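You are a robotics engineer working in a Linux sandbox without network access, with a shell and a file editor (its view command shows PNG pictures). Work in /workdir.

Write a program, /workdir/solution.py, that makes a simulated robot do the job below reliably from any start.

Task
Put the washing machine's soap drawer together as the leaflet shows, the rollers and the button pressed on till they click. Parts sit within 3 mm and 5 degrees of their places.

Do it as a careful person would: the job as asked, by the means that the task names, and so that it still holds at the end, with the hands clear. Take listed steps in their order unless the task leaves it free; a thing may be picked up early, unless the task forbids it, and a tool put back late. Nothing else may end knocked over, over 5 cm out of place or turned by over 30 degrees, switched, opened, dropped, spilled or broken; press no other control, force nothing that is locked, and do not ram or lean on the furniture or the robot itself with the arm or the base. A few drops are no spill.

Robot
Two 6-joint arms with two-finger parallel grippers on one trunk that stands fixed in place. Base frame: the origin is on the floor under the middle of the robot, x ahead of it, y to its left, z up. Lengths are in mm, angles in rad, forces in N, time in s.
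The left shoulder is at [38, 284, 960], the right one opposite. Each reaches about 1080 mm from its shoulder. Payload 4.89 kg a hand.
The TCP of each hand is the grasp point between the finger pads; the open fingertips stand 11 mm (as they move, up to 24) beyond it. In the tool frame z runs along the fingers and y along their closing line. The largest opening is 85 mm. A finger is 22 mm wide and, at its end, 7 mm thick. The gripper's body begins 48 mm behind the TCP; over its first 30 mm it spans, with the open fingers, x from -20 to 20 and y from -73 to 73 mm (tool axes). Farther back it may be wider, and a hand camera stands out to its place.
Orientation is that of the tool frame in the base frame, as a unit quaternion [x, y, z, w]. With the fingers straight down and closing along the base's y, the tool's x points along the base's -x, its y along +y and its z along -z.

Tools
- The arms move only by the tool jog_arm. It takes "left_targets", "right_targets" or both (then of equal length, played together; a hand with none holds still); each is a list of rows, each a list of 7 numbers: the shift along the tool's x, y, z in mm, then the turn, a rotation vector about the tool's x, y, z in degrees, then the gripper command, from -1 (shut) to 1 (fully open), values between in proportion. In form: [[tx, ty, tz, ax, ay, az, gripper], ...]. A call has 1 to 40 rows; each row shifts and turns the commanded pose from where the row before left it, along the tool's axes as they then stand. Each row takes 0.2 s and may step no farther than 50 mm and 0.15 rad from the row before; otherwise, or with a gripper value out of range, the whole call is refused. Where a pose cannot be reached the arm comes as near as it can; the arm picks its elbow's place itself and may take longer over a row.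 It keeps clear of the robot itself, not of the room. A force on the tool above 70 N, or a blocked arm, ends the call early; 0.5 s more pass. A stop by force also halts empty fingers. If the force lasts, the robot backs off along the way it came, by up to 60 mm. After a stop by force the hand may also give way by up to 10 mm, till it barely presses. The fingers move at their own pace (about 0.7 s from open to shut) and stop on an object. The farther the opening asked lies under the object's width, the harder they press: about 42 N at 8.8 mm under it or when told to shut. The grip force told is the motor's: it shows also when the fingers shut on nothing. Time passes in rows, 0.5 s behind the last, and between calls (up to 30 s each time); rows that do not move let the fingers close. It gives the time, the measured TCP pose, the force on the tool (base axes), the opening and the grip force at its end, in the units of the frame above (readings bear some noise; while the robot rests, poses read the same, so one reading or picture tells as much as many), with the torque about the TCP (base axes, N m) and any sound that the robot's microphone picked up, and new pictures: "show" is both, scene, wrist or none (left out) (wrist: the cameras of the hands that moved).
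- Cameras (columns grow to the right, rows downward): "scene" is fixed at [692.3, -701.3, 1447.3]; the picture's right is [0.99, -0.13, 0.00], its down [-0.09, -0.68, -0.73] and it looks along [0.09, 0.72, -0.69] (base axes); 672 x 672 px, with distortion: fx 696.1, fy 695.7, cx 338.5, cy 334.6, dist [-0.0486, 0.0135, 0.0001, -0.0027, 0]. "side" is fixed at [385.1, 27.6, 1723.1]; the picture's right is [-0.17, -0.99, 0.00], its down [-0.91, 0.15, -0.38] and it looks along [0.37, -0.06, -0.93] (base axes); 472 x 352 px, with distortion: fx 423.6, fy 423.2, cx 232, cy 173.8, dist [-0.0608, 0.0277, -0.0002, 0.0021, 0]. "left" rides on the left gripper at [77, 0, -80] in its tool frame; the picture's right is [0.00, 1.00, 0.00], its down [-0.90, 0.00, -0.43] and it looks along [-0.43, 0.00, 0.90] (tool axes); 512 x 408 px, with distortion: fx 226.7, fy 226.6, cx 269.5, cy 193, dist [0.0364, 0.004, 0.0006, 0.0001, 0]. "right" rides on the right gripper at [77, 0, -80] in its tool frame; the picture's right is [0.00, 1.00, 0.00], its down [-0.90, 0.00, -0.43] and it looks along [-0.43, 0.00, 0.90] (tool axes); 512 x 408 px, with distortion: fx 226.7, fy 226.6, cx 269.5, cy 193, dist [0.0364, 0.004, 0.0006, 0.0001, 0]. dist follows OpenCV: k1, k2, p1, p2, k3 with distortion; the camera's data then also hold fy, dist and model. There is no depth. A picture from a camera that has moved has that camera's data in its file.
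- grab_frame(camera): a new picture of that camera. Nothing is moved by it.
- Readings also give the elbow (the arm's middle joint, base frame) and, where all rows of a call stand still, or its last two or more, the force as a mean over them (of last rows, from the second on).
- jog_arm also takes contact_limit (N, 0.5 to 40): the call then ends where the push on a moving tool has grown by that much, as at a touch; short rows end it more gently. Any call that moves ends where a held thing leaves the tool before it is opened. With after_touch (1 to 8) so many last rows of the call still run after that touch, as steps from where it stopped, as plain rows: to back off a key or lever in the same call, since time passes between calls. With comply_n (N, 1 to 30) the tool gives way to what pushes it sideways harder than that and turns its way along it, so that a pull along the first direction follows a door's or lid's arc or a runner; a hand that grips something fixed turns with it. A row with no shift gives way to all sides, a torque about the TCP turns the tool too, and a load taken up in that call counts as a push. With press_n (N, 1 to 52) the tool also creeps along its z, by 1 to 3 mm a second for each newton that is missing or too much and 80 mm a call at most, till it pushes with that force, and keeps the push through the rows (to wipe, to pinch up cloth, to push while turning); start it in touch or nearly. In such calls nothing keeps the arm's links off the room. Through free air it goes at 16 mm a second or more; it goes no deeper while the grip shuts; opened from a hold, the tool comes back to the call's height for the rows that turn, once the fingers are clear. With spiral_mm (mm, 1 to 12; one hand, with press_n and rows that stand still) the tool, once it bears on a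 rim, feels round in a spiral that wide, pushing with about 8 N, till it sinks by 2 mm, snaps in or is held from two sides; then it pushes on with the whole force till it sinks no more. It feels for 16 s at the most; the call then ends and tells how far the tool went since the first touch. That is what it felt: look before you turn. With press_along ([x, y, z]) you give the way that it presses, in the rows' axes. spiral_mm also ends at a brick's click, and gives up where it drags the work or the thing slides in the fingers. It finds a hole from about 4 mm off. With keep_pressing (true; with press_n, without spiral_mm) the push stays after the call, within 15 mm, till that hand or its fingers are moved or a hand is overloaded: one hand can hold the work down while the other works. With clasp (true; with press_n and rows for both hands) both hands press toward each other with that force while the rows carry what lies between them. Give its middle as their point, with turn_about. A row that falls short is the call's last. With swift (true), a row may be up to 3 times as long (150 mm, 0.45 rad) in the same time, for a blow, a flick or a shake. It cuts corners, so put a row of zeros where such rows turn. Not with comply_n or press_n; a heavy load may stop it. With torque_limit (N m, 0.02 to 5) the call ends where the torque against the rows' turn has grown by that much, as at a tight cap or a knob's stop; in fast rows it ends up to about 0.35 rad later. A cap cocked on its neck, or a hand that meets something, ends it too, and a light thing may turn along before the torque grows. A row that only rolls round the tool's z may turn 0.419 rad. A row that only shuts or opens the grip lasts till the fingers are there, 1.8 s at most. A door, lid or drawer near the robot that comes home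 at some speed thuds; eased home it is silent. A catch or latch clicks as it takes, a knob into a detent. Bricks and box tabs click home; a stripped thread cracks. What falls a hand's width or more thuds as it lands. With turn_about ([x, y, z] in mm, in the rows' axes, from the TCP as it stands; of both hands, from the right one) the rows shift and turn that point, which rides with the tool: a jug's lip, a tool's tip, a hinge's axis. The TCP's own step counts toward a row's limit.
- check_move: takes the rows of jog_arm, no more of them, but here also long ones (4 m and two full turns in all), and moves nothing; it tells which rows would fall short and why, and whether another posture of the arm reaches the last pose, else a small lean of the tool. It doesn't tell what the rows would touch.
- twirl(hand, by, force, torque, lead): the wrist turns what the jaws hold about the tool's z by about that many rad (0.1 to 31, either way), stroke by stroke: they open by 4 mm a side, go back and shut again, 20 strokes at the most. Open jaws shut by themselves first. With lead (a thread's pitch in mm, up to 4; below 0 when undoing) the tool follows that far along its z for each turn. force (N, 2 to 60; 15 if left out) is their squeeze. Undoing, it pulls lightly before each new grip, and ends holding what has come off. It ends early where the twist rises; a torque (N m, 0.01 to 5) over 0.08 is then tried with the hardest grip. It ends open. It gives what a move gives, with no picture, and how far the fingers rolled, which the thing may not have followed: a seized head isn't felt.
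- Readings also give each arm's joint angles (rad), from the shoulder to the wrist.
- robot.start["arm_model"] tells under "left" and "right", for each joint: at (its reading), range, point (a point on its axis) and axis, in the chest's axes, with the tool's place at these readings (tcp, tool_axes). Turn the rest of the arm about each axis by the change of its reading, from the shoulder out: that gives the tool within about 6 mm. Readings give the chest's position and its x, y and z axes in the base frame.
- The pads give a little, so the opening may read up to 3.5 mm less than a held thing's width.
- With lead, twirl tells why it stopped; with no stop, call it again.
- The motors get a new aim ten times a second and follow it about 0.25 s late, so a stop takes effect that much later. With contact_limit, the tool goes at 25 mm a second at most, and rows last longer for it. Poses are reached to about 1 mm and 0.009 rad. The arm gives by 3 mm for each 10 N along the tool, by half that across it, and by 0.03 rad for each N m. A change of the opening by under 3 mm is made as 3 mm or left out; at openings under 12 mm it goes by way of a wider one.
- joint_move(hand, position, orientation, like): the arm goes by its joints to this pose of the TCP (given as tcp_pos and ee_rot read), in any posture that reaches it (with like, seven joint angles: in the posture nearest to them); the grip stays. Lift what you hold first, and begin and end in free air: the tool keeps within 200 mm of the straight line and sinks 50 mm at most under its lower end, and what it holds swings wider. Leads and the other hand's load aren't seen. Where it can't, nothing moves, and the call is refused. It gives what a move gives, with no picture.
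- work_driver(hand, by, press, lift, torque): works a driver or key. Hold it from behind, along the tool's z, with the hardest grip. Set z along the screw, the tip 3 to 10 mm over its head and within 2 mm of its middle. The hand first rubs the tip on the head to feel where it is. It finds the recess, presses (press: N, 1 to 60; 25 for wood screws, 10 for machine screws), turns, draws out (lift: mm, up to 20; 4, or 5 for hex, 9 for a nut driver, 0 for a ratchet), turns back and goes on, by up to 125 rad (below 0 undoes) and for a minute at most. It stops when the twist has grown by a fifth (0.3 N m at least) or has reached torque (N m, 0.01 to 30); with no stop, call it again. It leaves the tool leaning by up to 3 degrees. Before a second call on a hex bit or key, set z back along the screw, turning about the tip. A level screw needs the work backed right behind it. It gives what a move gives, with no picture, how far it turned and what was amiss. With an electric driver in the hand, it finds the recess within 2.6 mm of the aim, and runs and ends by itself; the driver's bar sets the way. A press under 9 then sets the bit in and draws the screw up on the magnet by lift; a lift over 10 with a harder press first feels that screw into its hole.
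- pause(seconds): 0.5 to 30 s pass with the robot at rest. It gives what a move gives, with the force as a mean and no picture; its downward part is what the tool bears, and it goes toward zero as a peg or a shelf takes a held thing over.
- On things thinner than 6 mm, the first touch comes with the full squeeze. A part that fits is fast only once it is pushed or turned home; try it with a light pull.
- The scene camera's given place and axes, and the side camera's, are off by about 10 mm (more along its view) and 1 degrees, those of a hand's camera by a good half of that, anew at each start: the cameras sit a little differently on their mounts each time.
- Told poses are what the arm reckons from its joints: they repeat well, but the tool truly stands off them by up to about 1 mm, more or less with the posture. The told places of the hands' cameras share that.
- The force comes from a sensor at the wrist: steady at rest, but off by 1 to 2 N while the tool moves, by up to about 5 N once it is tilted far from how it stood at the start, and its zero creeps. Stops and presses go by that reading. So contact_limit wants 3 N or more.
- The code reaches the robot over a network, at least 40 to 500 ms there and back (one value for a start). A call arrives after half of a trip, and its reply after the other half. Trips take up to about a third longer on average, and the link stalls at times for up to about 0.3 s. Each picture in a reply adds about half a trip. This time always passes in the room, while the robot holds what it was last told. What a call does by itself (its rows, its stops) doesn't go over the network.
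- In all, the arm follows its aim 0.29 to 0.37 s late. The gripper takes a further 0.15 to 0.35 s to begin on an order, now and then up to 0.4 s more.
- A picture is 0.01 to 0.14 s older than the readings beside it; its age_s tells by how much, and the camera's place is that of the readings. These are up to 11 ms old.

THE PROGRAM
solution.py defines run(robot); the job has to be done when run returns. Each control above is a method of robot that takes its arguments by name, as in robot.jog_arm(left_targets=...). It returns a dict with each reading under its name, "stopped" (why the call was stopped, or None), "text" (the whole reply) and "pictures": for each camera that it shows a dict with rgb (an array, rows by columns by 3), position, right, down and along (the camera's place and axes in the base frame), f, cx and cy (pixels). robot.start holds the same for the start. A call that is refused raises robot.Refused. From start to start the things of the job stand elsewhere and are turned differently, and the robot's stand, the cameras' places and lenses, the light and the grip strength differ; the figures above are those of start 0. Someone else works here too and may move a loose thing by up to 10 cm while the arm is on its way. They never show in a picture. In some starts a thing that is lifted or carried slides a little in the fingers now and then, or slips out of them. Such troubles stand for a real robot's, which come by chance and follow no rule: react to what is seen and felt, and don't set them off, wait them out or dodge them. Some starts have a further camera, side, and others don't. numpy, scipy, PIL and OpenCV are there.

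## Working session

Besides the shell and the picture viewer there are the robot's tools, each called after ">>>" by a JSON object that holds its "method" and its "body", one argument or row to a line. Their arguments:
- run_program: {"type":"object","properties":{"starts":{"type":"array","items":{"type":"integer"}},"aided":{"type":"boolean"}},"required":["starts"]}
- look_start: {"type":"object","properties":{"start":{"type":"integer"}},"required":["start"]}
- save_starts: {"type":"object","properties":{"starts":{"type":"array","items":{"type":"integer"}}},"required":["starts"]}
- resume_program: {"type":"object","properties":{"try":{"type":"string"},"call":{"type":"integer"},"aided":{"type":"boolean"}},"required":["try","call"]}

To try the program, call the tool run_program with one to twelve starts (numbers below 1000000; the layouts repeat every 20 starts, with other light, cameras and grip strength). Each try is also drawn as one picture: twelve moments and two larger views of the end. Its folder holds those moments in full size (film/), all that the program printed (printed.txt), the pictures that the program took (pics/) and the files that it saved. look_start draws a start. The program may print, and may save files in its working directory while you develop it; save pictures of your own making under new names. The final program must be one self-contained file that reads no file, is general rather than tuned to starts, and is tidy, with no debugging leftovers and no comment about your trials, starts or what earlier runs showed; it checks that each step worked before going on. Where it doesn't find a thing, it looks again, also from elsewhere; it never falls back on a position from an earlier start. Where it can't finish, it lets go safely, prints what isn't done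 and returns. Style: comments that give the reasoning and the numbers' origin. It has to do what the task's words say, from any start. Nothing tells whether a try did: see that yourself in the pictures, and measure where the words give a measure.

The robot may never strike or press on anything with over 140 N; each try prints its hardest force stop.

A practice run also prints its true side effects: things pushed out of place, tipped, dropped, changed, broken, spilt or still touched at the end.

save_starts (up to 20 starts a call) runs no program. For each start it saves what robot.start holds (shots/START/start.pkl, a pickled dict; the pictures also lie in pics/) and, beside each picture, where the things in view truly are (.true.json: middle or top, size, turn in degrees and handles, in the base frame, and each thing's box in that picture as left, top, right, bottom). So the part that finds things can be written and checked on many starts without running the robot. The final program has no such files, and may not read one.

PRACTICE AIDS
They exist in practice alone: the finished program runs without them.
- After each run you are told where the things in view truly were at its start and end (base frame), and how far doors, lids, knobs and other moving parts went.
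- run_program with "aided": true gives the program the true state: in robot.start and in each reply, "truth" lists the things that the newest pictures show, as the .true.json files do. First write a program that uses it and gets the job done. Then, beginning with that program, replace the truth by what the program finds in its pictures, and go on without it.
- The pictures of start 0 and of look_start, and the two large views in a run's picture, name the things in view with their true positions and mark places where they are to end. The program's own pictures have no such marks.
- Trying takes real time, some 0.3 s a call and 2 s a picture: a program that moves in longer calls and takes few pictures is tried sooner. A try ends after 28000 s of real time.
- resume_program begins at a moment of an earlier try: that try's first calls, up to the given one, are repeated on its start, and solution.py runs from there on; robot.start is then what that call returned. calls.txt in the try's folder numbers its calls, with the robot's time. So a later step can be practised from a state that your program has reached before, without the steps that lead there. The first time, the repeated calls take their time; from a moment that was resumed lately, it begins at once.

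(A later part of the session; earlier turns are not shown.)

```bash
cd /workdir && cat src/c_vision.py src/d_search.py
```

```text
# ---------------------------------------------------------------------------
# Seeing
# ---------------------------------------------------------------------------

def tip_of(width):
    """How far the fingertips stand beyond the TCP: they swing on 57 mm links, 11 (open) to 24."""
    return 24 - 57 + math.sqrt(57 ** 2 - (width / 2 - 6.3) ** 2)


def hand_solids(width):
    """The gripper at this opening, in the tool frame: tapered pads, knuckles and body."""
    inner, tip = width / 2, tip_of(width)
    pad = np.vstack([box((-11, 11), (inner, inner + 7), (tip,)), box((-11, 11), (inner, inner + 15), (tip - 38,))])
    knuckle = np.vstack([box((-14, 14), (inner, inner + 22), (tip - 38,)),
                         box((-20, 20), (0.3 * inner + 4, 0.6 * inner + 48), (-62,))])
    return mirrored(pad, knuckle) + [box((-20, 20), (-0.3 * inner - 61, 0.3 * inner + 61), (-140, -55))]


HAND_SHAPES = {}


def hand_shape(width):
    width = round(width)
    if width not in HAND_SHAPES:
        HAND_SHAPES[width] = Shape(hand_solids(width), spacing=3.0)
    return HAND_SHAPES[width]


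class View:
    """A picture from a hand's camera. The hand's mount corrects the camera's told place."""

    def __init__(self, picture, hand, tool, width):
        self.rgb = picture["rgb"].astype(np.float32)
        self.focal = np.array([picture["f"], picture.get("fy", picture["f"])])
        self.centre = np.array([picture["cx"], picture["cy"]])
        self.dist = picture.get("dist", np.zeros(5))
        self.told = shift(*picture["position"])
        axes = np.c_[picture["right"], picture["down"], picture["along"]]
        self.told[:3, :3] = Rotation.from_matrix(axes).as_matrix()
        self.hand, self.tool, self.width = hand, tool, width
        self.in_the_way = [(hand_shape(width), tool, 1.5)]  # (shape, pose, margin): the gripper and its load

    @property
    def camera(self):
        return self.told @ self.hand.mount

    def project(self, points):
        local = apply(inv(self.camera), points)
        x, y = np.moveaxis(local[..., :2] / np.maximum(local[..., 2:], 1.0), -1, 0)
        k1, k2, p1, p2 = self.dist[:4]
        r2 = np.minimum(x * x + y * y, 9.0)
        scale = 1 + k1 * r2 + k2 * r2 * r2
        return np.stack([x * scale + 2 * p1 * x * y + p2 * (r2 + 2 * x * x),
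                         y * scale + 2 * p2 * x * y + p1 * (r2 + 2 * y * y)], -1) * self.focal + self.centre

    def sample(self, pixels, image=None):
        pixels = np.clip(pixels, -9, 9999).astype(np.float32)
        return cv2.remap(self.rgb if image is None else image, pixels[..., 0], pixels[..., 1],
                         cv2.INTER_LINEAR, borderMode=cv2.BORDER_REPLICATE)

    def shows(self, points, others=()):
        """Which points lie in the picture, behind neither the gripper nor one of the (shape, pose)."""
        pixels = self.project(points)
        seen = ((pixels > 4) & (pixels < np.array(self.rgb.shape[1::-1]) - 5)).all(1)
        eye = self.camera[:3, 3]
        for shape, pose, grow in self.in_the_way + [(*other, -0.15) for other in others]:
            into = inv(pose)
            seen[seen] = ~shape.hides(apply(into, eye), apply(into, points[seen]), grow)
        return seen


def measure_edges(shape, pose, view, reach, others=()):
    """Looks across each visible edge point, reach pixels either way, for the step in colour.

    Returns the points, the directions across them in the picture, how far off each step lies
    and its height.
    """
    eye = apply(inv(pose), view.camera[:3, 3])
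    chosen = shape.edges_seen(eye)
    chosen = chosen[view.shows(apply(pose, shape.points[chosen]), others)]
    if not len(chosen):
        return np.zeros((0, 3)), np.zeros((0, 2)), np.zeros(0), np.zeros(0)
    local, tangents = shape.points[chosen], shape.tangents[chosen]
    points = apply(pose, local)
    pixels = view.project(points)
    lengthwise = unit(view.project(apply(pose, local + 0.1 * tangents)) - pixels)
    across = lengthwise[:, ::-1] * [1, -1]

    # The light comes from above, so an upward face is brighter than the wall or gap beside it.
    # That tells apart the two sides of a thin wall, which lie only a few pixels from each other.
    first, second, up = shape.first[chosen], shape.second[chosen], pose[2, :3]
    swap = (second @ up > first @ up)[:, None]
    upper, lower = np.where(swap, second, first), np.where(swap, first, second)
    inward = upper * (upper * lower).sum(1, keepdims=True) - lower
    bright_side = np.sign(((view.project(apply(pose, local + 0.1 * inward)) - pixels) * across).sum(1))
    over_wall = (unit(eye - local) * lower).sum(1) > 0.1
    over_self = shape.hides(eye, local + 60 * unit(local - eye) - 0.6 * unit(inward))
    bright_side *= (upper @ up > 0.9) & ~shape.is_mark[chosen] & ~shape.is_smooth[chosen] & (over_wall | over_self)

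    offsets = np.arange(-reach - 1.5, reach + 1.6, 0.5)
    line = pixels[:, None] + offsets[:, None] * across[:, None]
    profile = sum(view.sample(line + k * lengthwise[:, None]) for k in (-1, 0, 1)) / 3
    slope = (profile[:, 4:] - profile[:, :-4] + 2 * (profile[:, 3:-1] - profile[:, 1:-3])) / 4
    offsets = offsets[2:-2]
    height = np.linalg.norm(slope, axis=2)
    height[slope.sum(2) * bright_side[:, None] < 0] = 0
    before, middle, after = height[:, :-2], height[:, 1:-1], height[:, 2:]
    merit = np.where((middle >= before) & (middle > after), np.sqrt(middle), 0) / (1 + (offsets[1:-1] / reach) ** 2)
    rows, best = np.arange(len(merit)), merit.argmax(1)
    before, middle, after = before[rows, best], middle[rows, best], after[rows, best]
    fraction = 0.5 * (after - before) / np.maximum(2 * middle - before - after, 1e-6)
    return points, across, offsets[1:-1][best] + 0.5 * np.clip(fraction, -1, 1), middle * (merit[rows, best] > 0)


class Fit:
    """A pose fitted to edges.

    sigma gives how far the pose may stray from the guess: in mm along, then in degrees about,
    the given axes. quality is the share of the visible edge points that were found in place.
    """

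    def __init__(self, shape, guess, views, sigma, reaches=(5, 3, 2), others=(), axes=np.eye(3)):
        spin = np.kron(np.eye(2), axes)
        stiffness = spin @ np.diag(1 / np.square(sigma)) @ spin.T
        self.pose, self.quality, self.count = guess, 0.0, 0
        for reach in np.repeat(reaches, 2):
            pivot = apply(self.pose, shape.middle)
            slopes, misses, heights = [], [], []
            for view in views:
                points, across, miss, height = measure_edges(shape, self.pose, view, reach, others)
                moves = np.stack([view.project(points + 0.1 * axis) - view.project(points) for axis in np.eye(3)], 1)
                per_mm = (moves * across[:, None]).sum(2) / 0.1
                slopes.append(np.c_[per_mm, np.radians(np.cross(points - pivot, per_mm))])
                misses.append(miss)
                heights.append(height)
            slopes, misses, heights = np.vstack(slopes), np.concatenate(misses), np.concatenate(heights)
            if len(misses) < 10:
                self.quality, self.count = 0.0, 0
                return
            strayed = step_between(guess, self.pose, shape.middle)
            step = np.zeros(6)
            for _ in range(4):
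                # Neighbouring points err alike, so each counts as if it were a pixel off.
                left = misses - slopes @ step
                weights = np.clip((heights - 2) / 12, 0, 1) / (1 + (left / (0.25 * reach)) ** 2)
                step = np.linalg.solve(slopes.T @ (slopes * weights[:, None]) + stiffness,
                                       slopes.T @ (weights * misses) - stiffness @ strayed)
            self.pose = nudged(self.pose, step, pivot)
            self.count = len(misses)
            self.quality = float(np.mean((np.abs(misses - slopes @ step) < 0.9) & (heights > 5)))


def ramp(values, low, high):
    return np.clip((values - low) / (high - low), 0, 1)


def closeness(shape, pose, view):
    """From 0 to 1, how near the shape's edges lie to steps in colour. It is steadier than a fit's quality."""
    _, _, misses, heights = measure_edges(shape, pose, view, 3)
    return float(np.mean(np.exp(-(misses / 1.6) ** 2) * ramp(heights, 3, 9))) if len(misses) else 0.0


def colour_share(rgb, colour):
    """From 0 to 1, how well pixels suit a colour. The bands are wide, as light and cameras vary."""
    hsv = cv2.cvtColor(rgb.reshape(-1, 1, 3) / np.float32(255), cv2.COLOR_RGB2HSV).reshape(rgb.shape)
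    hue, saturation, value = np.moveaxis(hsv, -1, 0)

    def near(middle, width):
        return ramp(np.abs((hue - middle + 180) % 360 - 180), width + 10, width)

    if colour == "blue":
        return near(212, 18) * ramp(saturation, 0.18, 0.32)
    if colour == "pink":
        return near(332, 22) * ramp(saturation, 0.06, 0.16)
    if colour == "orange":
        return near(30, 18) * ramp(saturation, 0.35, 0.6) * ramp(value, 0.2, 0.4)
    if colour == "green":
        return near(135, 30) * ramp(saturation, 0.1, 0.22)
    if colour == "black":
        return ramp(value, 0.62, 0.42) * ramp(saturation * value, 0.14, 0.08)
    if colour == "grey":
        return ramp(saturation, 0.32, 0.2) * ramp(value, 0.1, 0.2) * ramp(value, 0.95, 0.8)
    return ramp(saturation * value, 0.22, 0.13) * ramp(saturation, 0.4, 0.28) * ramp(value, 0.25, 0.45)


DIRECTIONS = 8


def evidence(views, colour, xs, ys, z):
    """The views laid onto the plane at height z: a map for each edge direction, and one of colour.

    Only what really lies at that height falls on the same spot from every viewpoint.
    """
    grid = np.stack(np.broadcast_arrays(xs[None, :], ys[:, None], z), -1)
    total = np.zeros((DIRECTIONS + 1, *grid.shape[:2]), np.float32)
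    seen_by = np.full(grid.shape[:2], 0.2, np.float32)
    for view in views:
        coarse = grid[::3, ::3]
        seen = view.shows(coarse.reshape(-1, 3)).reshape(coarse.shape[:2]).astype(np.float32)
        if not seen.any():
            continue
        seen = cv2.resize(seen, grid.shape[1::-1])
        flat = view.sample(view.project(grid), cv2.GaussianBlur(view.rgb, (0, 0), 0.6))
        dx, dy = cv2.Sobel(flat, -1, 1, 0) / 4, cv2.Sobel(flat, -1, 0, 1) / 4
        xx, yy, xy = (dx * dx).sum(2), (dy * dy).sum(2), (dx * dy).sum(2)
        strength = ramp(np.sqrt(xx + yy), 8, 45) / (xx + yy + 1e-6)
        for k in range(DIRECTIONS):
            double = 2 * np.pi * k / DIRECTIONS
            agreement = np.maximum((yy - xx) * math.cos(double) - 2 * xy * math.sin(double), 0)
            total[k] += seen * cv2.GaussianBlur(strength * agreement ** 2 / (xx + yy + 1e-6), (3, 3), 0.6)
        total[-1] += seen * colour_share(flat, colour)
        seen_by += seen
    return total / seen_by


def candidates(shape, colour, rest, yaws, views, area, count, taken=()):
    """The best matches of the shape's outline from above, lying as in rest, within (x0, x1, y0, y1).

    The ground that the (shape, pose) in taken stand on is left out.
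    """
    cell = 1.5 if shape.radius < 60 else 2.5
    into = inv(rest)
    eye = apply(into, apply(rest, shape.middle) + 600 * UP)
    chosen = shape.edges_seen(eye)
    chosen = chosen[np.abs(shape.tangents[chosen] @ rest[2, :3]) < 0.3]
    chosen = chosen[::max(1, len(chosen) // 90)]
    edges, tangents = apply(rest, shape.points[chosen]), shape.tangents[chosen] @ rest[:3, :3].T
    skin = apply(rest, shape.skin_seen(eye))
    skin = skin[::max(1, len(skin) // 20)]
    # The colour should stop at the outline, so it counts against a match a little way outside.
    corners, outward = apply(rest, shape.corners), ring(1, 0, count=16)
    outside = corners[(corners @ outward.T).argmax(0)] + 9 * outward
    outside[:, 2] = corners[:, 2].max()
    points = np.vstack([edges, skin, outside])
    weights = np.concatenate([np.full(len(group), share / len(group))
                              for group, share in ((edges, 0.65), (skin, 0.35), (outside, -0.35))])

    margin = int(np.hypot(*points[:, :2].T).max() / cell) + 2
    xs = np.arange(area[0] - margin * cell, area[1] + (margin + 1) * cell, cell)
    ys = np.arange(area[2] - margin * cell, area[3] + (margin + 1) * cell, cell)
    top = points[:, 2].max()
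    levels, level = np.unique(top - 4 * np.round((top - points[:, 2]) / 4), return_inverse=True)
    maps = [evidence(views, colour, xs, ys, z) for z in levels]
    rows, columns = len(ys) - 2 * margin, len(xs) - 2 * margin
    best, best_yaw = np.zeros((rows, columns), np.float32), np.zeros((rows, columns))
    for yaw in yaws:
        cells = np.round(apply(turn(z=yaw), points)[:, :2] / cell).astype(int) + margin
        angles = np.arctan2(tangents[:, 1], tangents[:, 0]) + math.radians(yaw)
        channels = np.r_[np.round(angles / np.pi * DIRECTIONS).astype(int) % DIRECTIONS, np.full(len(points) - len(edges), -1)]
        score = np.zeros_like(best)
        for (column, row), k, channel, weight in zip(cells, level, channels, weights):
            score += np.float32(weight) * maps[k][channel, row:row + rows, column:column + columns]
        best_yaw[score > best] = yaw
        best = np.maximum(best, score)
    for other, pose in taken:
        outline = (apply(pose, other.corners)[:, :2] - [xs[margin], ys[margin]]) / cell
        outline = cv2.convexHull(outline.round().astype(np.int32))
        cv2.polylines(cv2.fillConvexPoly(best, outline, 0), [outline], True, 0, int(14 / cell))
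    found = []
    for _ in range(count):
        row, column = np.unravel_index(best.argmax(), best.shape)
        if best[row, column] < 0.15:
            break
        found.append(shift(xs[column + margin], ys[row + margin]) @ turn(z=best_yaw[row, column]) @ rest)
        cv2.circle(best, (int(column), int(row)), int(12 / cell), 0, -1)
    return found


def find_trays(views, area, table):
    """(shape, pose) of the big green rectangles."""
    xs, ys = np.arange(area[0] - 60, area[1] + 60, 2.0), np.arange(area[2] - 60, area[3] + 60, 2.0)
    green = (evidence(views, "green", xs, ys, table + 10)[-1] > 0.25).astype(np.uint8)
    green = cv2.morphologyEx(cv2.medianBlur(green, 3), cv2.MORPH_CLOSE, np.ones((5, 5)))
    trays = []
    for outline in cv2.findContours(green, cv2.RETR_EXTERNAL, cv2.CHAIN_APPROX_NONE)[0]:
        middle, size, angle = cv2.minAreaRect((outline[:, 0] * 2 + [xs[0], ys[0]]).astype(np.float32))
        if min(size) > 150:
            trays.append((tray(size[0] / 2 + 1, size[1] / 2 + 1), shift(*middle, table) @ turn(z=angle)))
    return trays


def colour_match(shape, colour, pose, views, others=()):
    """How well the shape's visible faces have the colour."""
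    shares = []
    for view in views:
        points = apply(pose, shape.skin_seen(apply(inv(pose), view.camera[:3, 3])))
        points = points[view.shows(points, others)]
        if len(points):
            shares.append(colour_share(view.sample(view.project(points)[None]), colour)[0])
    return float(np.concatenate(shares).mean()) if shares else 0.0


def surround_match(shape, colour, pose, views):
    """How much of the ground just outside the shape's outline has the colour too."""
    shares = [np.zeros(1)]
    for view in views:
        outline = cv2.convexHull(view.project(apply(pose, shape.corners)).round().astype(np.int32))
        band = cv2.polylines(np.zeros(view.rgb.shape[:2], np.uint8), [outline], True, 1, 13)
        cv2.polylines(cv2.fillConvexPoly(band, outline, 0), [outline], True, 0, 5)
        if band.any():
            shares.append(colour_share(view.rgb[band > 0], colour))
    return float(np.concatenate(shares).mean())


def solve_mount(hand, sightings):
    """Sets the hand's camera mount from (view, shell pose in that camera's frame) pairs.

    The shell stands still and level, so the right mount is the one under which all sightings
    agree. Returns the shell's pose and by how much (mm) each sighting is left in disagreement.
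    """
    view, local = sightings[-1]
    rough = view.camera @ local

    def unpack(x):
        return shift(*x[:3]) @ turn(*x[3:6]), shift(*x[6:9]) @ turn(z=x[9])

    def disagreements(x):
        mount, shell = unpack(x)
        return np.array([step_between(shell, view.told @ mount @ local, SHELL.middle) for view, local in sightings])

    def residuals(x):
        # A sighting is good to about 0.3 mm and 0.1 degrees; a mount is off by some mm and under a degree.
        return np.r_[(disagreements(x) / [0.3, 0.3, 0.3, 0.1, 0.1, 0.05]).ravel(), x[:6] / [6, 6, 10, 0.7, 0.7, 0.7]]

    start = np.r_[hand.mount[:3, 3], rotvec(hand.mount), rough[:3, 3], yaw_of(rough)]
    solution = least_squares(residuals, start, loss="soft_l1").x
    hand.mount, shell = unpack(solution)
    return shell, np.linalg.norm(disagreements(solution)[:, :3], axis=1)
```

```bash
cd /workdir && cat src/e_hand.py src/f_bench.py
```

```text
# ---------------------------------------------------------------------------
# Moving
# ---------------------------------------------------------------------------

DOWN = turn(y=180)      # fingers straight down, closing along y, the camera on the robot's side
OPEN = 85.0
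SPEED = 220.0           # mm/s through free air; a row allows 250
CAMERA = np.array([77.0, 0.0, -80.0])  # in the tool frame
LONGEST_STRETCH = 0.98  # share of the straight arm's length; it leaves the elbow bent by 0.4 rad
WIDEST_ROLL = 165.0     # the last joint's range is 175 degrees either way


class Trouble(Exception):
    """A step did not work out."""


def lean_of(tool):
    """The rotation vector that leans fingers from straight down to where they point."""
    axis = np.cross(-UP, tool[:3, 2])
    return unit(axis) * math.degrees(math.atan2(np.linalg.norm(axis), -tool[2, 2]))


def heading_of(tool):
    return yaw_of(turn(*-lean_of(tool)) @ tool @ DOWN)


def posed(position, yaw=0.0, lean=(0.0, 0.0, 0.0)):
    return shift(*position) @ turn(*lean) @ turn(z=yaw) @ DOWN


class Hand:
    """One arm with its gripper and camera."""

    def __init__(self, robot, name):
        self.robot, self.name = robot, name
        self.side = 1 if name == "left" else -1
        model = robot.start["arm_model"][name]
        points, level_axis = np.array(model["point"]), np.array(model["axis"][1])
        self.base = points[0] + robot.start["chest position"]
        self.offset = abs((points[5] - points[0]) @ level_axis)
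        self.upper, self.fore = (np.linalg.norm(np.cross(points[b] - points[a], level_axis)) for a, b in ((1, 3), (3, 4)))
        self.wrist_link = np.linalg.norm(np.cross(points[6] - points[5], model["axis"][6]))
        self.length = abs((model["tcp"] - points[5]) @ model["axis"][6])
        self.mount = np.eye(4)
        self.table = TABLE
        self.clicks = 0         # how many were heard while this hand moved
        self.read(robot.start)
        self.aim = self.tool  # the commanded pose, from which each call's rows count
        self.opening = min(self.width, OPEN)

    def read(self, reply):
        self.tool = shift(*reply[self.name + "_tcp_pos"])
        self.tool[:3, :3] = Rotation.from_quat(reply[self.name + "_ee_rot"]).as_matrix()
        self.width = reply[self.name + "_grip_width"]
        self.force = np.array(reply.get(self.name + "_mean force", reply[self.name + "_force"]))
        self.reply = reply
        return reply

    def posture(self, tool):
        """For this tool pose: how stretched the arm is, the last joint's roll, and the arm's joints."""
        wrist = apply(tool, [0, 0, -self.length])
        x, y = (wrist - self.base)[:2]
        heading = math.atan2(y, x) + self.side * math.asin(min(1.0, self.offset / math.hypot(x, y)))
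        ahead = np.array([math.cos(heading), math.sin(heading), 0.0])
        sideways = np.cross(UP, ahead)
        link = unit(np.cross(tool[:3, 2], sideways))
        inner_wrist = wrist - self.wrist_link * link
        forearm_end = inner_wrist + self.side * self.offset * sideways
        span = np.linalg.norm(forearm_end - self.base)
        line = (forearm_end - self.base) / span
        part = (span ** 2 + self.upper ** 2 - self.fore ** 2) / (2 * span)
        elbow = self.base + part * line + math.sqrt(max(self.upper ** 2 - part ** 2, 0)) * np.cross(line, sideways)
        roll = math.degrees(math.atan2(-tool[:3, 1] @ link, -tool[:3, 0] @ link))
        return span / (self.upper + self.fore), roll, [elbow, forearm_end, inner_wrist, wrist, apply(tool, [0, 0, -70])]

    def reaches(self, tool):
        stretch, roll, _ = self.posture(tool)
        return stretch <= LONGEST_STRETCH and abs(roll) <= WIDEST_ROLL

    def within_reach(self, tool):
        """The pose, drawn level toward the shoulder as far as need be."""
        inward = unit((self.base - tool[:3, 3]) * [1, 1, 0])
        while self.posture(tool)[0] > LONGEST_STRETCH and np.linalg.norm((tool[:3, 3] - self.base)[:2]) > 400:
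            tool = shift(*4 * inward) @ tool
        return tool

    def coordinates(self, tool):
        """Position, yaw (counted the way that the last joint has to turn) and the lean in the yawed axes.

        Between two poses with the same lean in these terms, what the hand holds stays upright.
        """
        yaw = heading_of(tool)
        yaw += 360 * round((self.posture(tool)[1] - 20 * self.side - yaw) / 360)
        return np.r_[tool[:3, 3], yaw, lean_of(turn(z=-yaw) @ tool)]

    def steps(self, start, goal, speed=SPEED):
        """The way from start to goal as one pose for each row. A row lasts 0.2 s and turns 8.6 degrees at most."""
        start = self.coordinates(start)
        way = self.coordinates(goal) - start
        count = math.ceil(max(np.linalg.norm(way[:3]) / (0.2 * speed), (abs(way[3]) + np.linalg.norm(way[4:])) / 8.0, 1))
        return [shift(*at[:3]) @ turn(z=at[3]) @ turn(*at[4:]) @ DOWN
                for at in (start + way * k / count for k in range(1, count + 1))]

    def rows(self, poses, speed):
        way = [self.aim]
        for goal in poses:
            way += self.steps(way[-1], goal, speed)
        return [self.row(inv(last) @ pose) for last, pose in zip(way, way[1:])]

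    def row(self, step=np.eye(4)):
        return [*step[:3, 3].tolist(), *rotvec(step).tolist(), 2 * self.opening / OPEN - 1]

    def jog(self, rows, **options):
        """Plays the rows, 40 to a call. Returns whether a touch that was felt for ended them."""
        for first in range(0, len(rows), 40):
            batch, last_call = rows[first:first + 40], first + 40 >= len(rows)
            settings = {key: value for key, value in options.items() if last_call or key != "show"}
            reply = self.read(self.robot.jog_arm(**{self.name + "_targets": batch}, **settings))
            if reply["stopped"] and "contact_limit" not in options: note("stopped", reply["stopped"], self.tool, self.width, [l for l in reply["text"].split("\n") if "heard" in l])
            self.clicks += "snap" in reply["text"] or "click" in reply["text"]
            for row in batch:
                self.aim = self.aim @ shift(*row[:3]) @ turn(*row[3:6])
            # Under load the arm gives by about half a millimetre for each newton.
            astray = np.linalg.norm(self.tool[:3, 3] - self.aim[:3, 3]) > 8 + np.linalg.norm(self.force)
            if reply["stopped"] or astray:
                self.aim = self.tool
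                if not (reply["stopped"] and "contact_limit" in options):
                    raise Trouble("the %s hand did not get there: %s" % (self.name, reply["stopped"] or "it fell short"))
                return True
        return False

    def move(self, *poses, speed=SPEED, rest=0, **options):
        return self.jog(self.rows(poses, speed) + [self.row()] * rest, **options)

    def grip(self, opening):
        self.opening = float(np.clip(opening, 0, OPEN))
        self.jog([self.row()] * 2)

    def rise(self, height, speed=80.0):
        self.move(self.within_reach(shift(z=height) @ self.aim), speed=speed)

    def push(self, idle, limit, done):
        """Pushes straight down, about 5 N more at each step, till done() or till the force passes the limit.

        idle is the force reading in free air. The hand gives way to what pushes it sideways, except
        for a small share of the push, which keeps a tall part from leaning over.
        """
        for _ in range(60):
            force = self.force - idle
            note("   push", self.tool, force, self.clicks, self.width)
            if done() or force[2] > limit:
                return
            aside = unit(force[:2]) * max(np.linalg.norm(force[:2]) - 0.12 * force[2], 0)
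            self.move(shift(*0.1 * aside, -2.5) @ self.aim, speed=15, rest=1)

    def relax(self):
        """Takes the load off the arm without moving the tool."""
        self.move(self.tool, speed=30)

    def look(self, *poses, **options):
        """Goes through the poses, comes to rest and takes a picture."""
        self.move(*poses, rest=1, show="wrist", **options)
        pictures = self.reply.get("pictures") or {}
        if self.name not in pictures:
            pictures = self.robot.grab_frame(camera=self.name)["pictures"]
        # The joints' play scatters the tool round the commanded pose, so a running mean tells where that is.
        self.aim = nudged(self.aim, 0.35 * step_between(self.aim, self.tool, np.zeros(3)), self.aim[:3, 3])
        return View(pictures[self.name], self, self.tool, self.width)

    def viewing(self, point, tool, height, slant=10.0):
        """A pose turned like tool, with the TCP at that height, whose camera sees the point.

        slant is the line of sight's angle from the fingers; from about 28 degrees on they hide things.
        """
        sight = tool[:3, :3] @ [-math.sin(math.radians(slant)), 0, math.cos(math.radians(slant))]
        offset = tool[:3, :3] @ CAMERA
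        pose = tool.copy()
        pose[:3, 3] = point + sight * (height + offset[2] - point[2]) / sight[2] - offset
        return self.within_reach(pose)

    def route(self, goal, height):
        """The way to the goal: straight up to the height, across within reach, and straight down."""
        up, over = (self.within_reach(shift(z=max(height - pose[2, 3], 0)) @ pose) for pose in (self.aim, goal))
        across = [self.within_reach(pose) for pose in self.steps(up, over, 0.95 * SPEED)]
        return [up] * bool(up[2, 3] > self.aim[2, 3] + 3) + across[:-1] + [over] * bool(over[2, 3] > goal[2, 3] + 3) + [goal]


# ---------------------------------------------------------------------------
# Where things are
# ---------------------------------------------------------------------------

BENCH = (540.0, 1020.0, -520.0, 640.0)  # the part of the bench that the arms can work on: x0, x1, y0, y1
CLEAR = 88.0  # height of the way across it: the tallest thing, the panel on its tray, is 72 high


def around(pose, reach):
    x, y = pose[:2, 3]
    return x - reach, x + reach, y - reach, y + reach


def labels_match(pose, views):
    """How well the pockets' floors show their colours, which tells the shell's front from its rear."""
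    shares = []
    for view in views:
        for colour, x in POCKETS.items():
            points = apply(pose, box(x + np.linspace(-18, 18, 5), np.linspace(-13, 13, 4), (FLOOR + 1,)))
            points = points[view.shows(points, [(SHELL, pose)])]
            if len(points):
                shares.append(colour_share(view.sample(view.project(points)[None]), colour)[0])
    return float(np.concatenate(shares).mean()) if shares else 0.0


class Bench:
    """The two hands and what they know about the things before them."""

    def __init__(self, robot):
        self.hands = [Hand(robot, "left"), Hand(robot, "right")]
        self.shell = Shell("shell", "white")
        self.trays, self.holders = [], []
        self.snags = []  # (where a thing stood, shape, pose): unseen things that the fingertips met beside it
        self.parts = leaflet_order(self.shell)
        self.sweeps = 0

    def solids(self, *but):
        """(shape, pose) of all that has been found."""
        return [(thing.shape, thing.pose) for thing in [self.shell] + self.parts
                if thing.pose is not None and thing not in but]

    def obstacles(self, thing):
        """(shape, pose) of all that a hand has to keep clear of when it handles the thing."""
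        snags = [snag for place, *snag in self.snags if np.linalg.norm(place - thing.pose[:3, 3]) < 3]
        return self.solids(thing) + self.trays + self.holders + snags

    def set_pose(self, thing, pose):
        """Notes a thing's pose; what is fitted in it goes along."""
        for part in self.parts:
            if part.fitted and part.host is thing:
                self.set_pose(part, pose @ inv(thing.pose) @ part.pose)
        thing.pose = pose

    def park(self, hand):
        """Out of the other arm's way, and off the bench."""
        rest = posed((520, 470 * hand.side, 1000))
        if np.abs(hand.aim - rest).max() > 5:
            hand.move(*hand.route(rest, 900))

    def use(self, hand):
        for other in self.hands:
            if other is not hand:
                self.park(other)

    def travel(self, hand, goal, hang=35.0):
        """The way to the goal, with what hangs so far below the TCP passing over everything."""
        return hand.route(goal, hand.table + CLEAR + hang)

    def sweep(self, hand):
        """Pictures of the hand's half of the bench from five places, other ones each time."""
        self.use(hand)
        hand.opening = OPEN
        ys = (450, 400, 270, 140, 80) if hand.side > 0 else (-380, -340, -230, -110, -50)
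        inward = (0, 70, -50)[self.sweeps // 2 % 3] * hand.side
        self.sweeps += 1
        return [hand.look(*hand.route(hand.within_reach(posed((x, y - inward, 980))), 900))
                for x, y in zip((640, 860, 760, 640, 850), ys)]

    def look_round(self, hand, point, height=210.0):
        """Three poses from which the hand sees the point from different sides."""
        return [hand.viewing(point, posed(point, yaw * hand.side, (0, -10, 0)), hand.table + height, 4)
                for yaw in (-55, 0, 55)]

    def fit_shell(self, guess, views, sigma, reaches=(5, 3, 2)):
        contents = [(part.shape, guess @ inv(self.shell.pose) @ part.pose) for part in self.parts if part.fitted]
        return Fit(SHELL, guess, views, sigma, reaches, contents)

    def sight_shell(self, view):
        """The shell's fit in one picture, wherever it stands and even if the camera's mount is unknown, or None."""
        sigma = (15, 15, 15, 1.5, 1.5, 5)
        fits = [self.fit_shell(guess @ turn(z=flip), [view], sigma)
                for guess in candidates(SHELL, "white", shift(z=TABLE), range(0, 360, 3), [view], BENCH, 2)
                for flip in (0, 180)]
        if not fits:
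            return None
        # The long walls match almost as well when shifted along themselves.
        best = max(fits, key=lambda fit: fit.quality + 0.3 * labels_match(fit.pose, [view]))
        best = max((self.fit_shell(best.pose @ shift(x=x), [view], sigma) for x in (-12, 0, 12)),
                   key=lambda fit: fit.quality)
        return best if best.quality > 0.55 and best.count > 200 and labels_match(best.pose, [view]) > 0.4 else None

    def calibrate(self, hand, views):
        """Finds the shell in the pictures, then sees it from all round to learn the camera's mount.

        Returns whether the sightings agree; they don't if the shell was moved meanwhile.
        """
        sighted = [(fit.quality * fit.count, fit.pose, view) for view in views for fit in [self.sight_shell(view)] if fit]
        sightings, misses = [], np.zeros(0)
        if sighted:
            _, self.shell.pose, view = max(sighted, key=lambda entry: entry[0])
            sightings.append((view, inv(view.camera) @ self.shell.pose))
        if self.shell.pose is None:
            return False
        # Rolling the hand shows the mount's errors across the fingers, leaning it those along them.
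        for yaw, lean in ((0, (0, -22, 0)), (0, (20, 0, 0)), (0, (-20, 0, 0)), (0, (0, 14, 0)),
                          (65, (0, -10, 0)), (120, (0, -10, 0)), (-65, (0, -10, 0)), (-120, (0, -10, 0))):
            middle = apply(self.shell.pose, SHELL.middle)
            view = hand.look(hand.viewing(middle, posed(middle, yaw * hand.side, lean), 910, slant=6))
            fit = self.fit_shell(self.shell.pose, [view], (10, 10, 10, 1.5, 1.5, 2), (10, 6, 3, 2))
            if fit.quality < 0.6:
                fit = self.sight_shell(view)
            if fit:
                sightings.append((view, inv(view.camera) @ fit.pose))
                self.shell.pose, misses = solve_mount(hand, sightings)
        note("calib", hand.name, misses, self.shell.pose, hand.mount)
        if np.sum(misses < 1.5) < 7 or misses.max() > 4:
            hand.mount = np.eye(4)
            return False
        hand.table = self.shell.pose[2, 3]
        return True

    def survey(self):
        views = []
        for hand in self.hands:
            for _ in range(4):
                sweep = self.sweep(hand)
                if self.calibrate(hand, sweep):
                    break
            else:
                raise Trouble("the shell was not found")
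            views += sweep
        self.find_loose(views)
        self.holders = [(HOLDER, part.pose) for part in self.parts if part.shape is PLATE and part.pose is not None]

    def refit_shell(self, views):
        """Refines the shell's pose, level on the bench. Returns whether it is still about where it was."""
        guess = shift(*self.shell.pose[:2, 3], views[0].hand.table) @ turn(z=yaw_of(self.shell.pose))
        fit = self.fit_shell(guess, views, (3, 3, 0.2, 0.05, 0.05, 1.5))
        if fit.quality < 0.75:
            wider = self.fit_shell(guess, views, (8, 8, 0.2, 0.05, 0.05, 4), (14, 8, 5, 3, 2))
            fit = wider if wider.quality > fit.quality + 0.05 else fit
        note("shell", fit.quality, fit.count, step_between(self.shell.pose, fit.pose, SHELL.middle))
        if fit.quality > 0.6:
            self.set_pose(self.shell, fit.pose)
        return fit.quality > 0.6

    def find_shell(self, hand):
        """Looks for a shell that has been moved."""
        for height in (220, 280):
            views = []
            for pose in self.look_round(hand, apply(self.shell.pose, SHELL.middle), height):
                views.append(hand.look(*hand.route(pose, hand.table + 200)))
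            fits = [fit for fit in map(self.sight_shell, views) if fit]
            note("find shell", [(f.quality, f.count, f.pose) for f in fits])
            if fits:
                self.set_pose(self.shell, max(fits, key=lambda fit: fit.quality).pose)
                if self.refit_shell(views):
                    return
        raise Trouble("the shell was not found")

    def fit(self, thing, guess, views, slack=4.0):
        """The thing's fit near the guess, with a merit that also counts its colour.

        It is taken to stand level, unless a tilt (it may rest on a tray's rim) fits clearly better.
        """
        middle = apply(guess, thing.shape.middle)
        others = [(shape, pose) for shape, pose in self.solids(thing)
                  if np.linalg.norm(apply(pose, shape.middle) - middle) < shape.radius + thing.shape.radius + 60]
        outline = apply(guess, thing.shape.points[::7])
        views = sorted(views, key=lambda view: np.linalg.norm(view.camera[:3, 3] - middle)
                       / (view.shows(outline, others).mean() + 0.01))[:5]
        angle = min(8.0, math.degrees(slack / thing.shape.radius))
        fit = Fit(thing.shape, guess, views, (slack, slack, 3, 0.05, 0.05, angle), (5, 3, 2), others)
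        if isinstance(thing, Part) and fit.quality > 0.2:
            tilted = Fit(thing.shape, fit.pose, views, (3, 3, 3, 8, 8, 4), (4, 3, 2), others)
            if tilted.quality > fit.quality + 0.04 and np.linalg.norm(rotvec(tilted.pose @ inv(fit.pose))[:2]) > 3:
                fit = tilted
        fit.colour = colour_match(thing.shape, thing.colour, fit.pose, views, others)
        fit.merit = (fit.quality * min(1.0, fit.colour / 0.55) * min(1.0, fit.count / 30)
                     * (1 - 0.5 * surround_match(thing.shape, thing.colour, fit.pose, views)))
        return fit

    def overlaps(self, thing, pose):
        """Whether the thing would take up the room of another."""
        inside = apply(pose, thing.shape.skin - 1.4 * thing.shape.skin_normals)
        return any(np.mean(shape.depth(apply(inv(other), inside)) > 0) > 0.04 for shape, other in self.solids(thing))

    def search(self, part, views, area):
        """All fits of the part standing upright in the area, the best first."""
        rest = shift(z=views[0].hand.table + FLOOR / 2)
        big = part.shape.radius > 60
        yaws = np.arange(0, 360 / part.fold, 2 if big else 6) if part.fold < ROUND else [0]
        # Only a part that has been in a hand can have fallen into the shell.
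        taken = self.solids(part, self.shell) if part.handled else self.solids(part)
        guesses = candidates(part.shape, part.colour, rest, yaws, views, area, 2 if big else 8, taken)
        if part.fold == 1:
            guesses += [guess @ turn(z=180) for guess in guesses]
        if part.handled:
            guesses += [shift(z=z) @ part.home @ turn(*tilt) for z in range(0, part.entry + 4, 6)
                        for tilt in ((0, 0), (10, 0), (-10, 0), (0, 10), (0, -10))]
        fits = [self.fit(part, guess, views) for guess in guesses]
        return sorted((fit for fit in fits if not self.overlaps(part, fit.pose)), key=lambda fit: -fit.merit)

    def find_loose(self, views):
        """Finds the trays and all parts that are still to be fitted."""
        self.trays = find_trays(views, BENCH, self.shell.pose[2, 3])
        loose = [part for part in self.parts if not part.fitted]
        for part in loose:
            part.pose = None
        # Big and brightly coloured parts first: their holes and walls could pass for the small plain ones.
        for part in sorted(loose, key=lambda part: (part.colour in ("grey", "black") or part.shape is TUBE,
                                                    -len(part.shape.skin))):
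            fits = self.search(part, views, BENCH)
            note("find", part.name, [(f.merit, f.quality, f.colour, f.count, f.pose) for f in fits[:2]])
            if fits and fits[0].merit > 0.35:
                part.pose = fits[0].pose

    def look_for(self, part, near):
        """Looks for a loose part round the place where it was last, then all over the bench."""
        part.pose = None
        if near is not None:
            hand = min(self.hands, key=lambda hand: np.linalg.norm(near[:2, 3] - hand.base[:2]))
            self.use(hand)
            hand.opening = OPEN
            views = [hand.look(*self.travel(hand, pose)) for pose in self.look_round(hand, near[:3, 3])]
            fits = self.search(part, views, around(near, 130))
            note("look for", part.name, [(f.merit, f.quality, f.colour, f.count, f.pose) for f in fits[:2]])
            if fits and fits[0].merit > 0.5:
                part.pose = fits[0].pose
                return
        self.find_loose([view for hand in self.hands for view in self.sweep(hand)])
        if part.pose is None:
            raise Trouble("it was not found")
```

```bash
cd /workdir && cat src/g_plan.py
```

```text
# ---------------------------------------------------------------------------
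# Choosing how to hold and how to press
# ---------------------------------------------------------------------------

GAP = 6.0  # room on either side of a part while the fingers come down or leave
ARM = Shape([box((50, 100), (-26, 26), (-112, -60)), lathe((45, -110), (60, -130), (60, -220), count=12)], spacing=5.0)


def clearance(tool, width, solids, table):
    """The least room (mm) between the gripper with its camera, and the bench with the solids on it."""
    shape = hand_shape(width)
    points = apply(tool, np.vstack([shape.points, shape.skin, ARM.points, ARM.skin]))
    room = points[:, 2].min() - table
    for shape, pose in solids:
        corners = apply(pose, shape.corners)
        near = points[((points > corners.min(0) - 8) & (points < corners.max(0) + 8)).all(1)]
        if len(near):
            room = min(room, -shape.depth(apply(inv(pose), near)).max())
    return room


def facings(thing, point, closing):
    """Poses at a point of the thing with the fingers down, for each way round that makes a difference."""
    return [posed(point, math.degrees(math.atan2(-sign * closing[0], sign * closing[1])))
            for sign in ((1,) if thing.fold > 1 else (1, -1))]


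def grasps(thing):
    """(cost, tool pose in the thing's frame, width): deep and upright ones cost least.

    The fingers may pitch about their closing line, which takes the wrist nearer to the shoulder.
    """
    for point, closing, width in thing.pinches:
        for facing, pitch in itertools.product(facings(thing, point, closing), range(-40, 41, 8)):
            for depth in (13, 10, 7.5, 5.5, 4):
                # The lower corner of a pitched fingertip goes that deep below the pinch point.
                beyond = (depth - 11 * abs(math.sin(math.radians(pitch)))) / math.cos(math.radians(pitch))
                if beyond > -1:
                    yield (abs(pitch) / 12 + 10 / (beyond + 4),
                           facing @ turn(y=pitch) @ shift(z=beyond - tip_of(width)), width)


def touches(thing, spots):
    """(cost, tool pose in the thing's frame) with the shut fingertips, or their lower edge, on a spot."""
    for point, closing in spots:
        for facing, pitch in itertools.product(facings(thing, point, closing), range(-32, 33, 8)):
            yield abs(pitch) / 8, facing @ turn(y=pitch) @ shift(x=11 * np.sign(pitch), z=-tip_of(0))


def pose_cost(hand, tool, margin):
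    """Infinite out of reach, and high with a stretched arm, a wound-up wrist or the camera far ahead."""
    stretch, roll, _ = hand.posture(shift(z=30) @ tool)
    if stretch > LONGEST_STRETCH - 0.006 * margin or abs(roll) > WIDEST_ROLL - 5 * margin:
        return math.inf
    # The leaflet stands close behind the things and slopes away by over 0.6 mm for each mm of height.
    camera = apply(tool, CAMERA)
    ahead = camera[0] + 25 - tool[0, 3] - 0.6 * (camera[2] - 25 - hand.table)
    return 25 * max(stretch - 0.93, 0) + (roll / 120) ** 2 + max(ahead - 25, 0) / 12


def best_turn(hand, thing, pose, grasp, openings, solids, spare=0, margin=1):
    """The cheapest of the thing's like poses for this grasp: (cost, turn, how far above it to let go).

    With margin 1 there is a millimetre to spare all round, with 0 the hand may just brush past.
    """
    options = sorted((pose_cost(hand, pose @ like @ grasp, margin) + short / 4, k, short)
                     for k, like in enumerate(thing.turns) for short in {0, min(2.5, spare), spare / 2, spare})
    best = (math.inf, None, 0)
    for cost, k, short in options:
        if cost >= best[0]:
            break
        tool = shift(z=short) @ pose @ thing.turns[k] @ grasp
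        room = math.inf
        for opening in openings:
            if room > 1.5 * margin - 0.5:
                room = min(room, clearance(tool, opening, solids, hand.table))
        cost += max(4 / max(room, 0.1) - 1, 0)
        if room > 1.5 * margin - 0.5 and cost < best[0]:
            best = (cost, thing.turns[k], short)
    return best


Plan = collections.namedtuple("Plan", "cost hand turn grasp width")


def plan_move(bench, thing, goal, spare=0):
    """The cheapest way to take the thing that is in reach and clear of everything at both ends, or None."""
    solids = bench.obstacles(thing)
    best = Plan(math.inf, *[None] * 4)
    for cost, grasp, width in sorted(grasps(thing), key=lambda option: option[0]):
        for hand in bench.hands:
            if cost < best.cost:
                openings = (width + 2 * GAP, width)
                pick_cost, like, _ = best_turn(hand, thing, thing.pose, grasp, openings, solids)
                if cost + pick_cost < best.cost:
                    total = cost + pick_cost + best_turn(hand, thing, goal, grasp, openings, solids, spare)[0]
                    if total < best.cost:
                        best = Plan(total, hand, like, grasp, width)
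    return best if best.hand else None


def plan_touch(bench, thing, pose, spots, hands):
    """The cheapest way to set fingertips on one of the spots of the thing in this pose, or None."""
    solids = bench.obstacles(thing)
    best = Plan(math.inf, *[None] * 4)
    for cost, touch in sorted(touches(thing, spots), key=lambda option: option[0]):
        for hand in hands:
            if cost < best.cost:
                more, like, _ = best_turn(hand, thing, pose, touch, [0], solids)
                if cost + more < best.cost:
                    best = Plan(cost + more, hand, like, touch, 0)
    return best if best.hand else None


def arms_apart(*hands_and_tools):
    """The least distance between the two arms' middle lines and cameras at these tool poses."""
    lines = []
    for hand, tool in hands_and_tools:
        joints = hand.posture(tool)[2] + [apply(tool, CAMERA)]
        lines.append(np.vstack([along(start, end, 20) for start, end in zip(joints, joints[1:])]))
    return np.linalg.norm(lines[0][:, None] - lines[1], axis=2).min()


def plan_press(bench, part):
    """Plans for the hand that presses on the part and, if need be, for one that holds the shell down.

    The rollers' pins stand outside the shell's foot, so a push of over 25 N on them would tip it.
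    The other hand then rests on the opposite wall.
    """
    side = part.seat[1, 3] if part.host is bench.shell else 0
    if abs(side) < 78:
        return plan_touch(bench, part, part.home, part.presses, bench.hands), None
    best, least = (None, None), math.inf
    for presser, holder in itertools.permutations(bench.hands):
        press = plan_touch(bench, part, part.home, part.presses, [presser])
        for x, closing in itertools.product((-70, 0, 70), (X, Y)) if press else ():
            hold = plan_touch(bench, bench.shell, bench.shell.pose, [((x, -np.sign(side) * 76.5, 40), closing)], [holder])
            if hold:
                # The arms' links are up to 120 mm thick.
                apart = arms_apart((presser, part.home @ press.turn @ press.grasp), (holder, bench.shell.pose @ hold.grasp))
                cost = press.cost + hold.cost + max(220 - apart, 0) / 20
                if apart > 140 and cost < least:
                    best, least = (press, hold), cost
    return best
```

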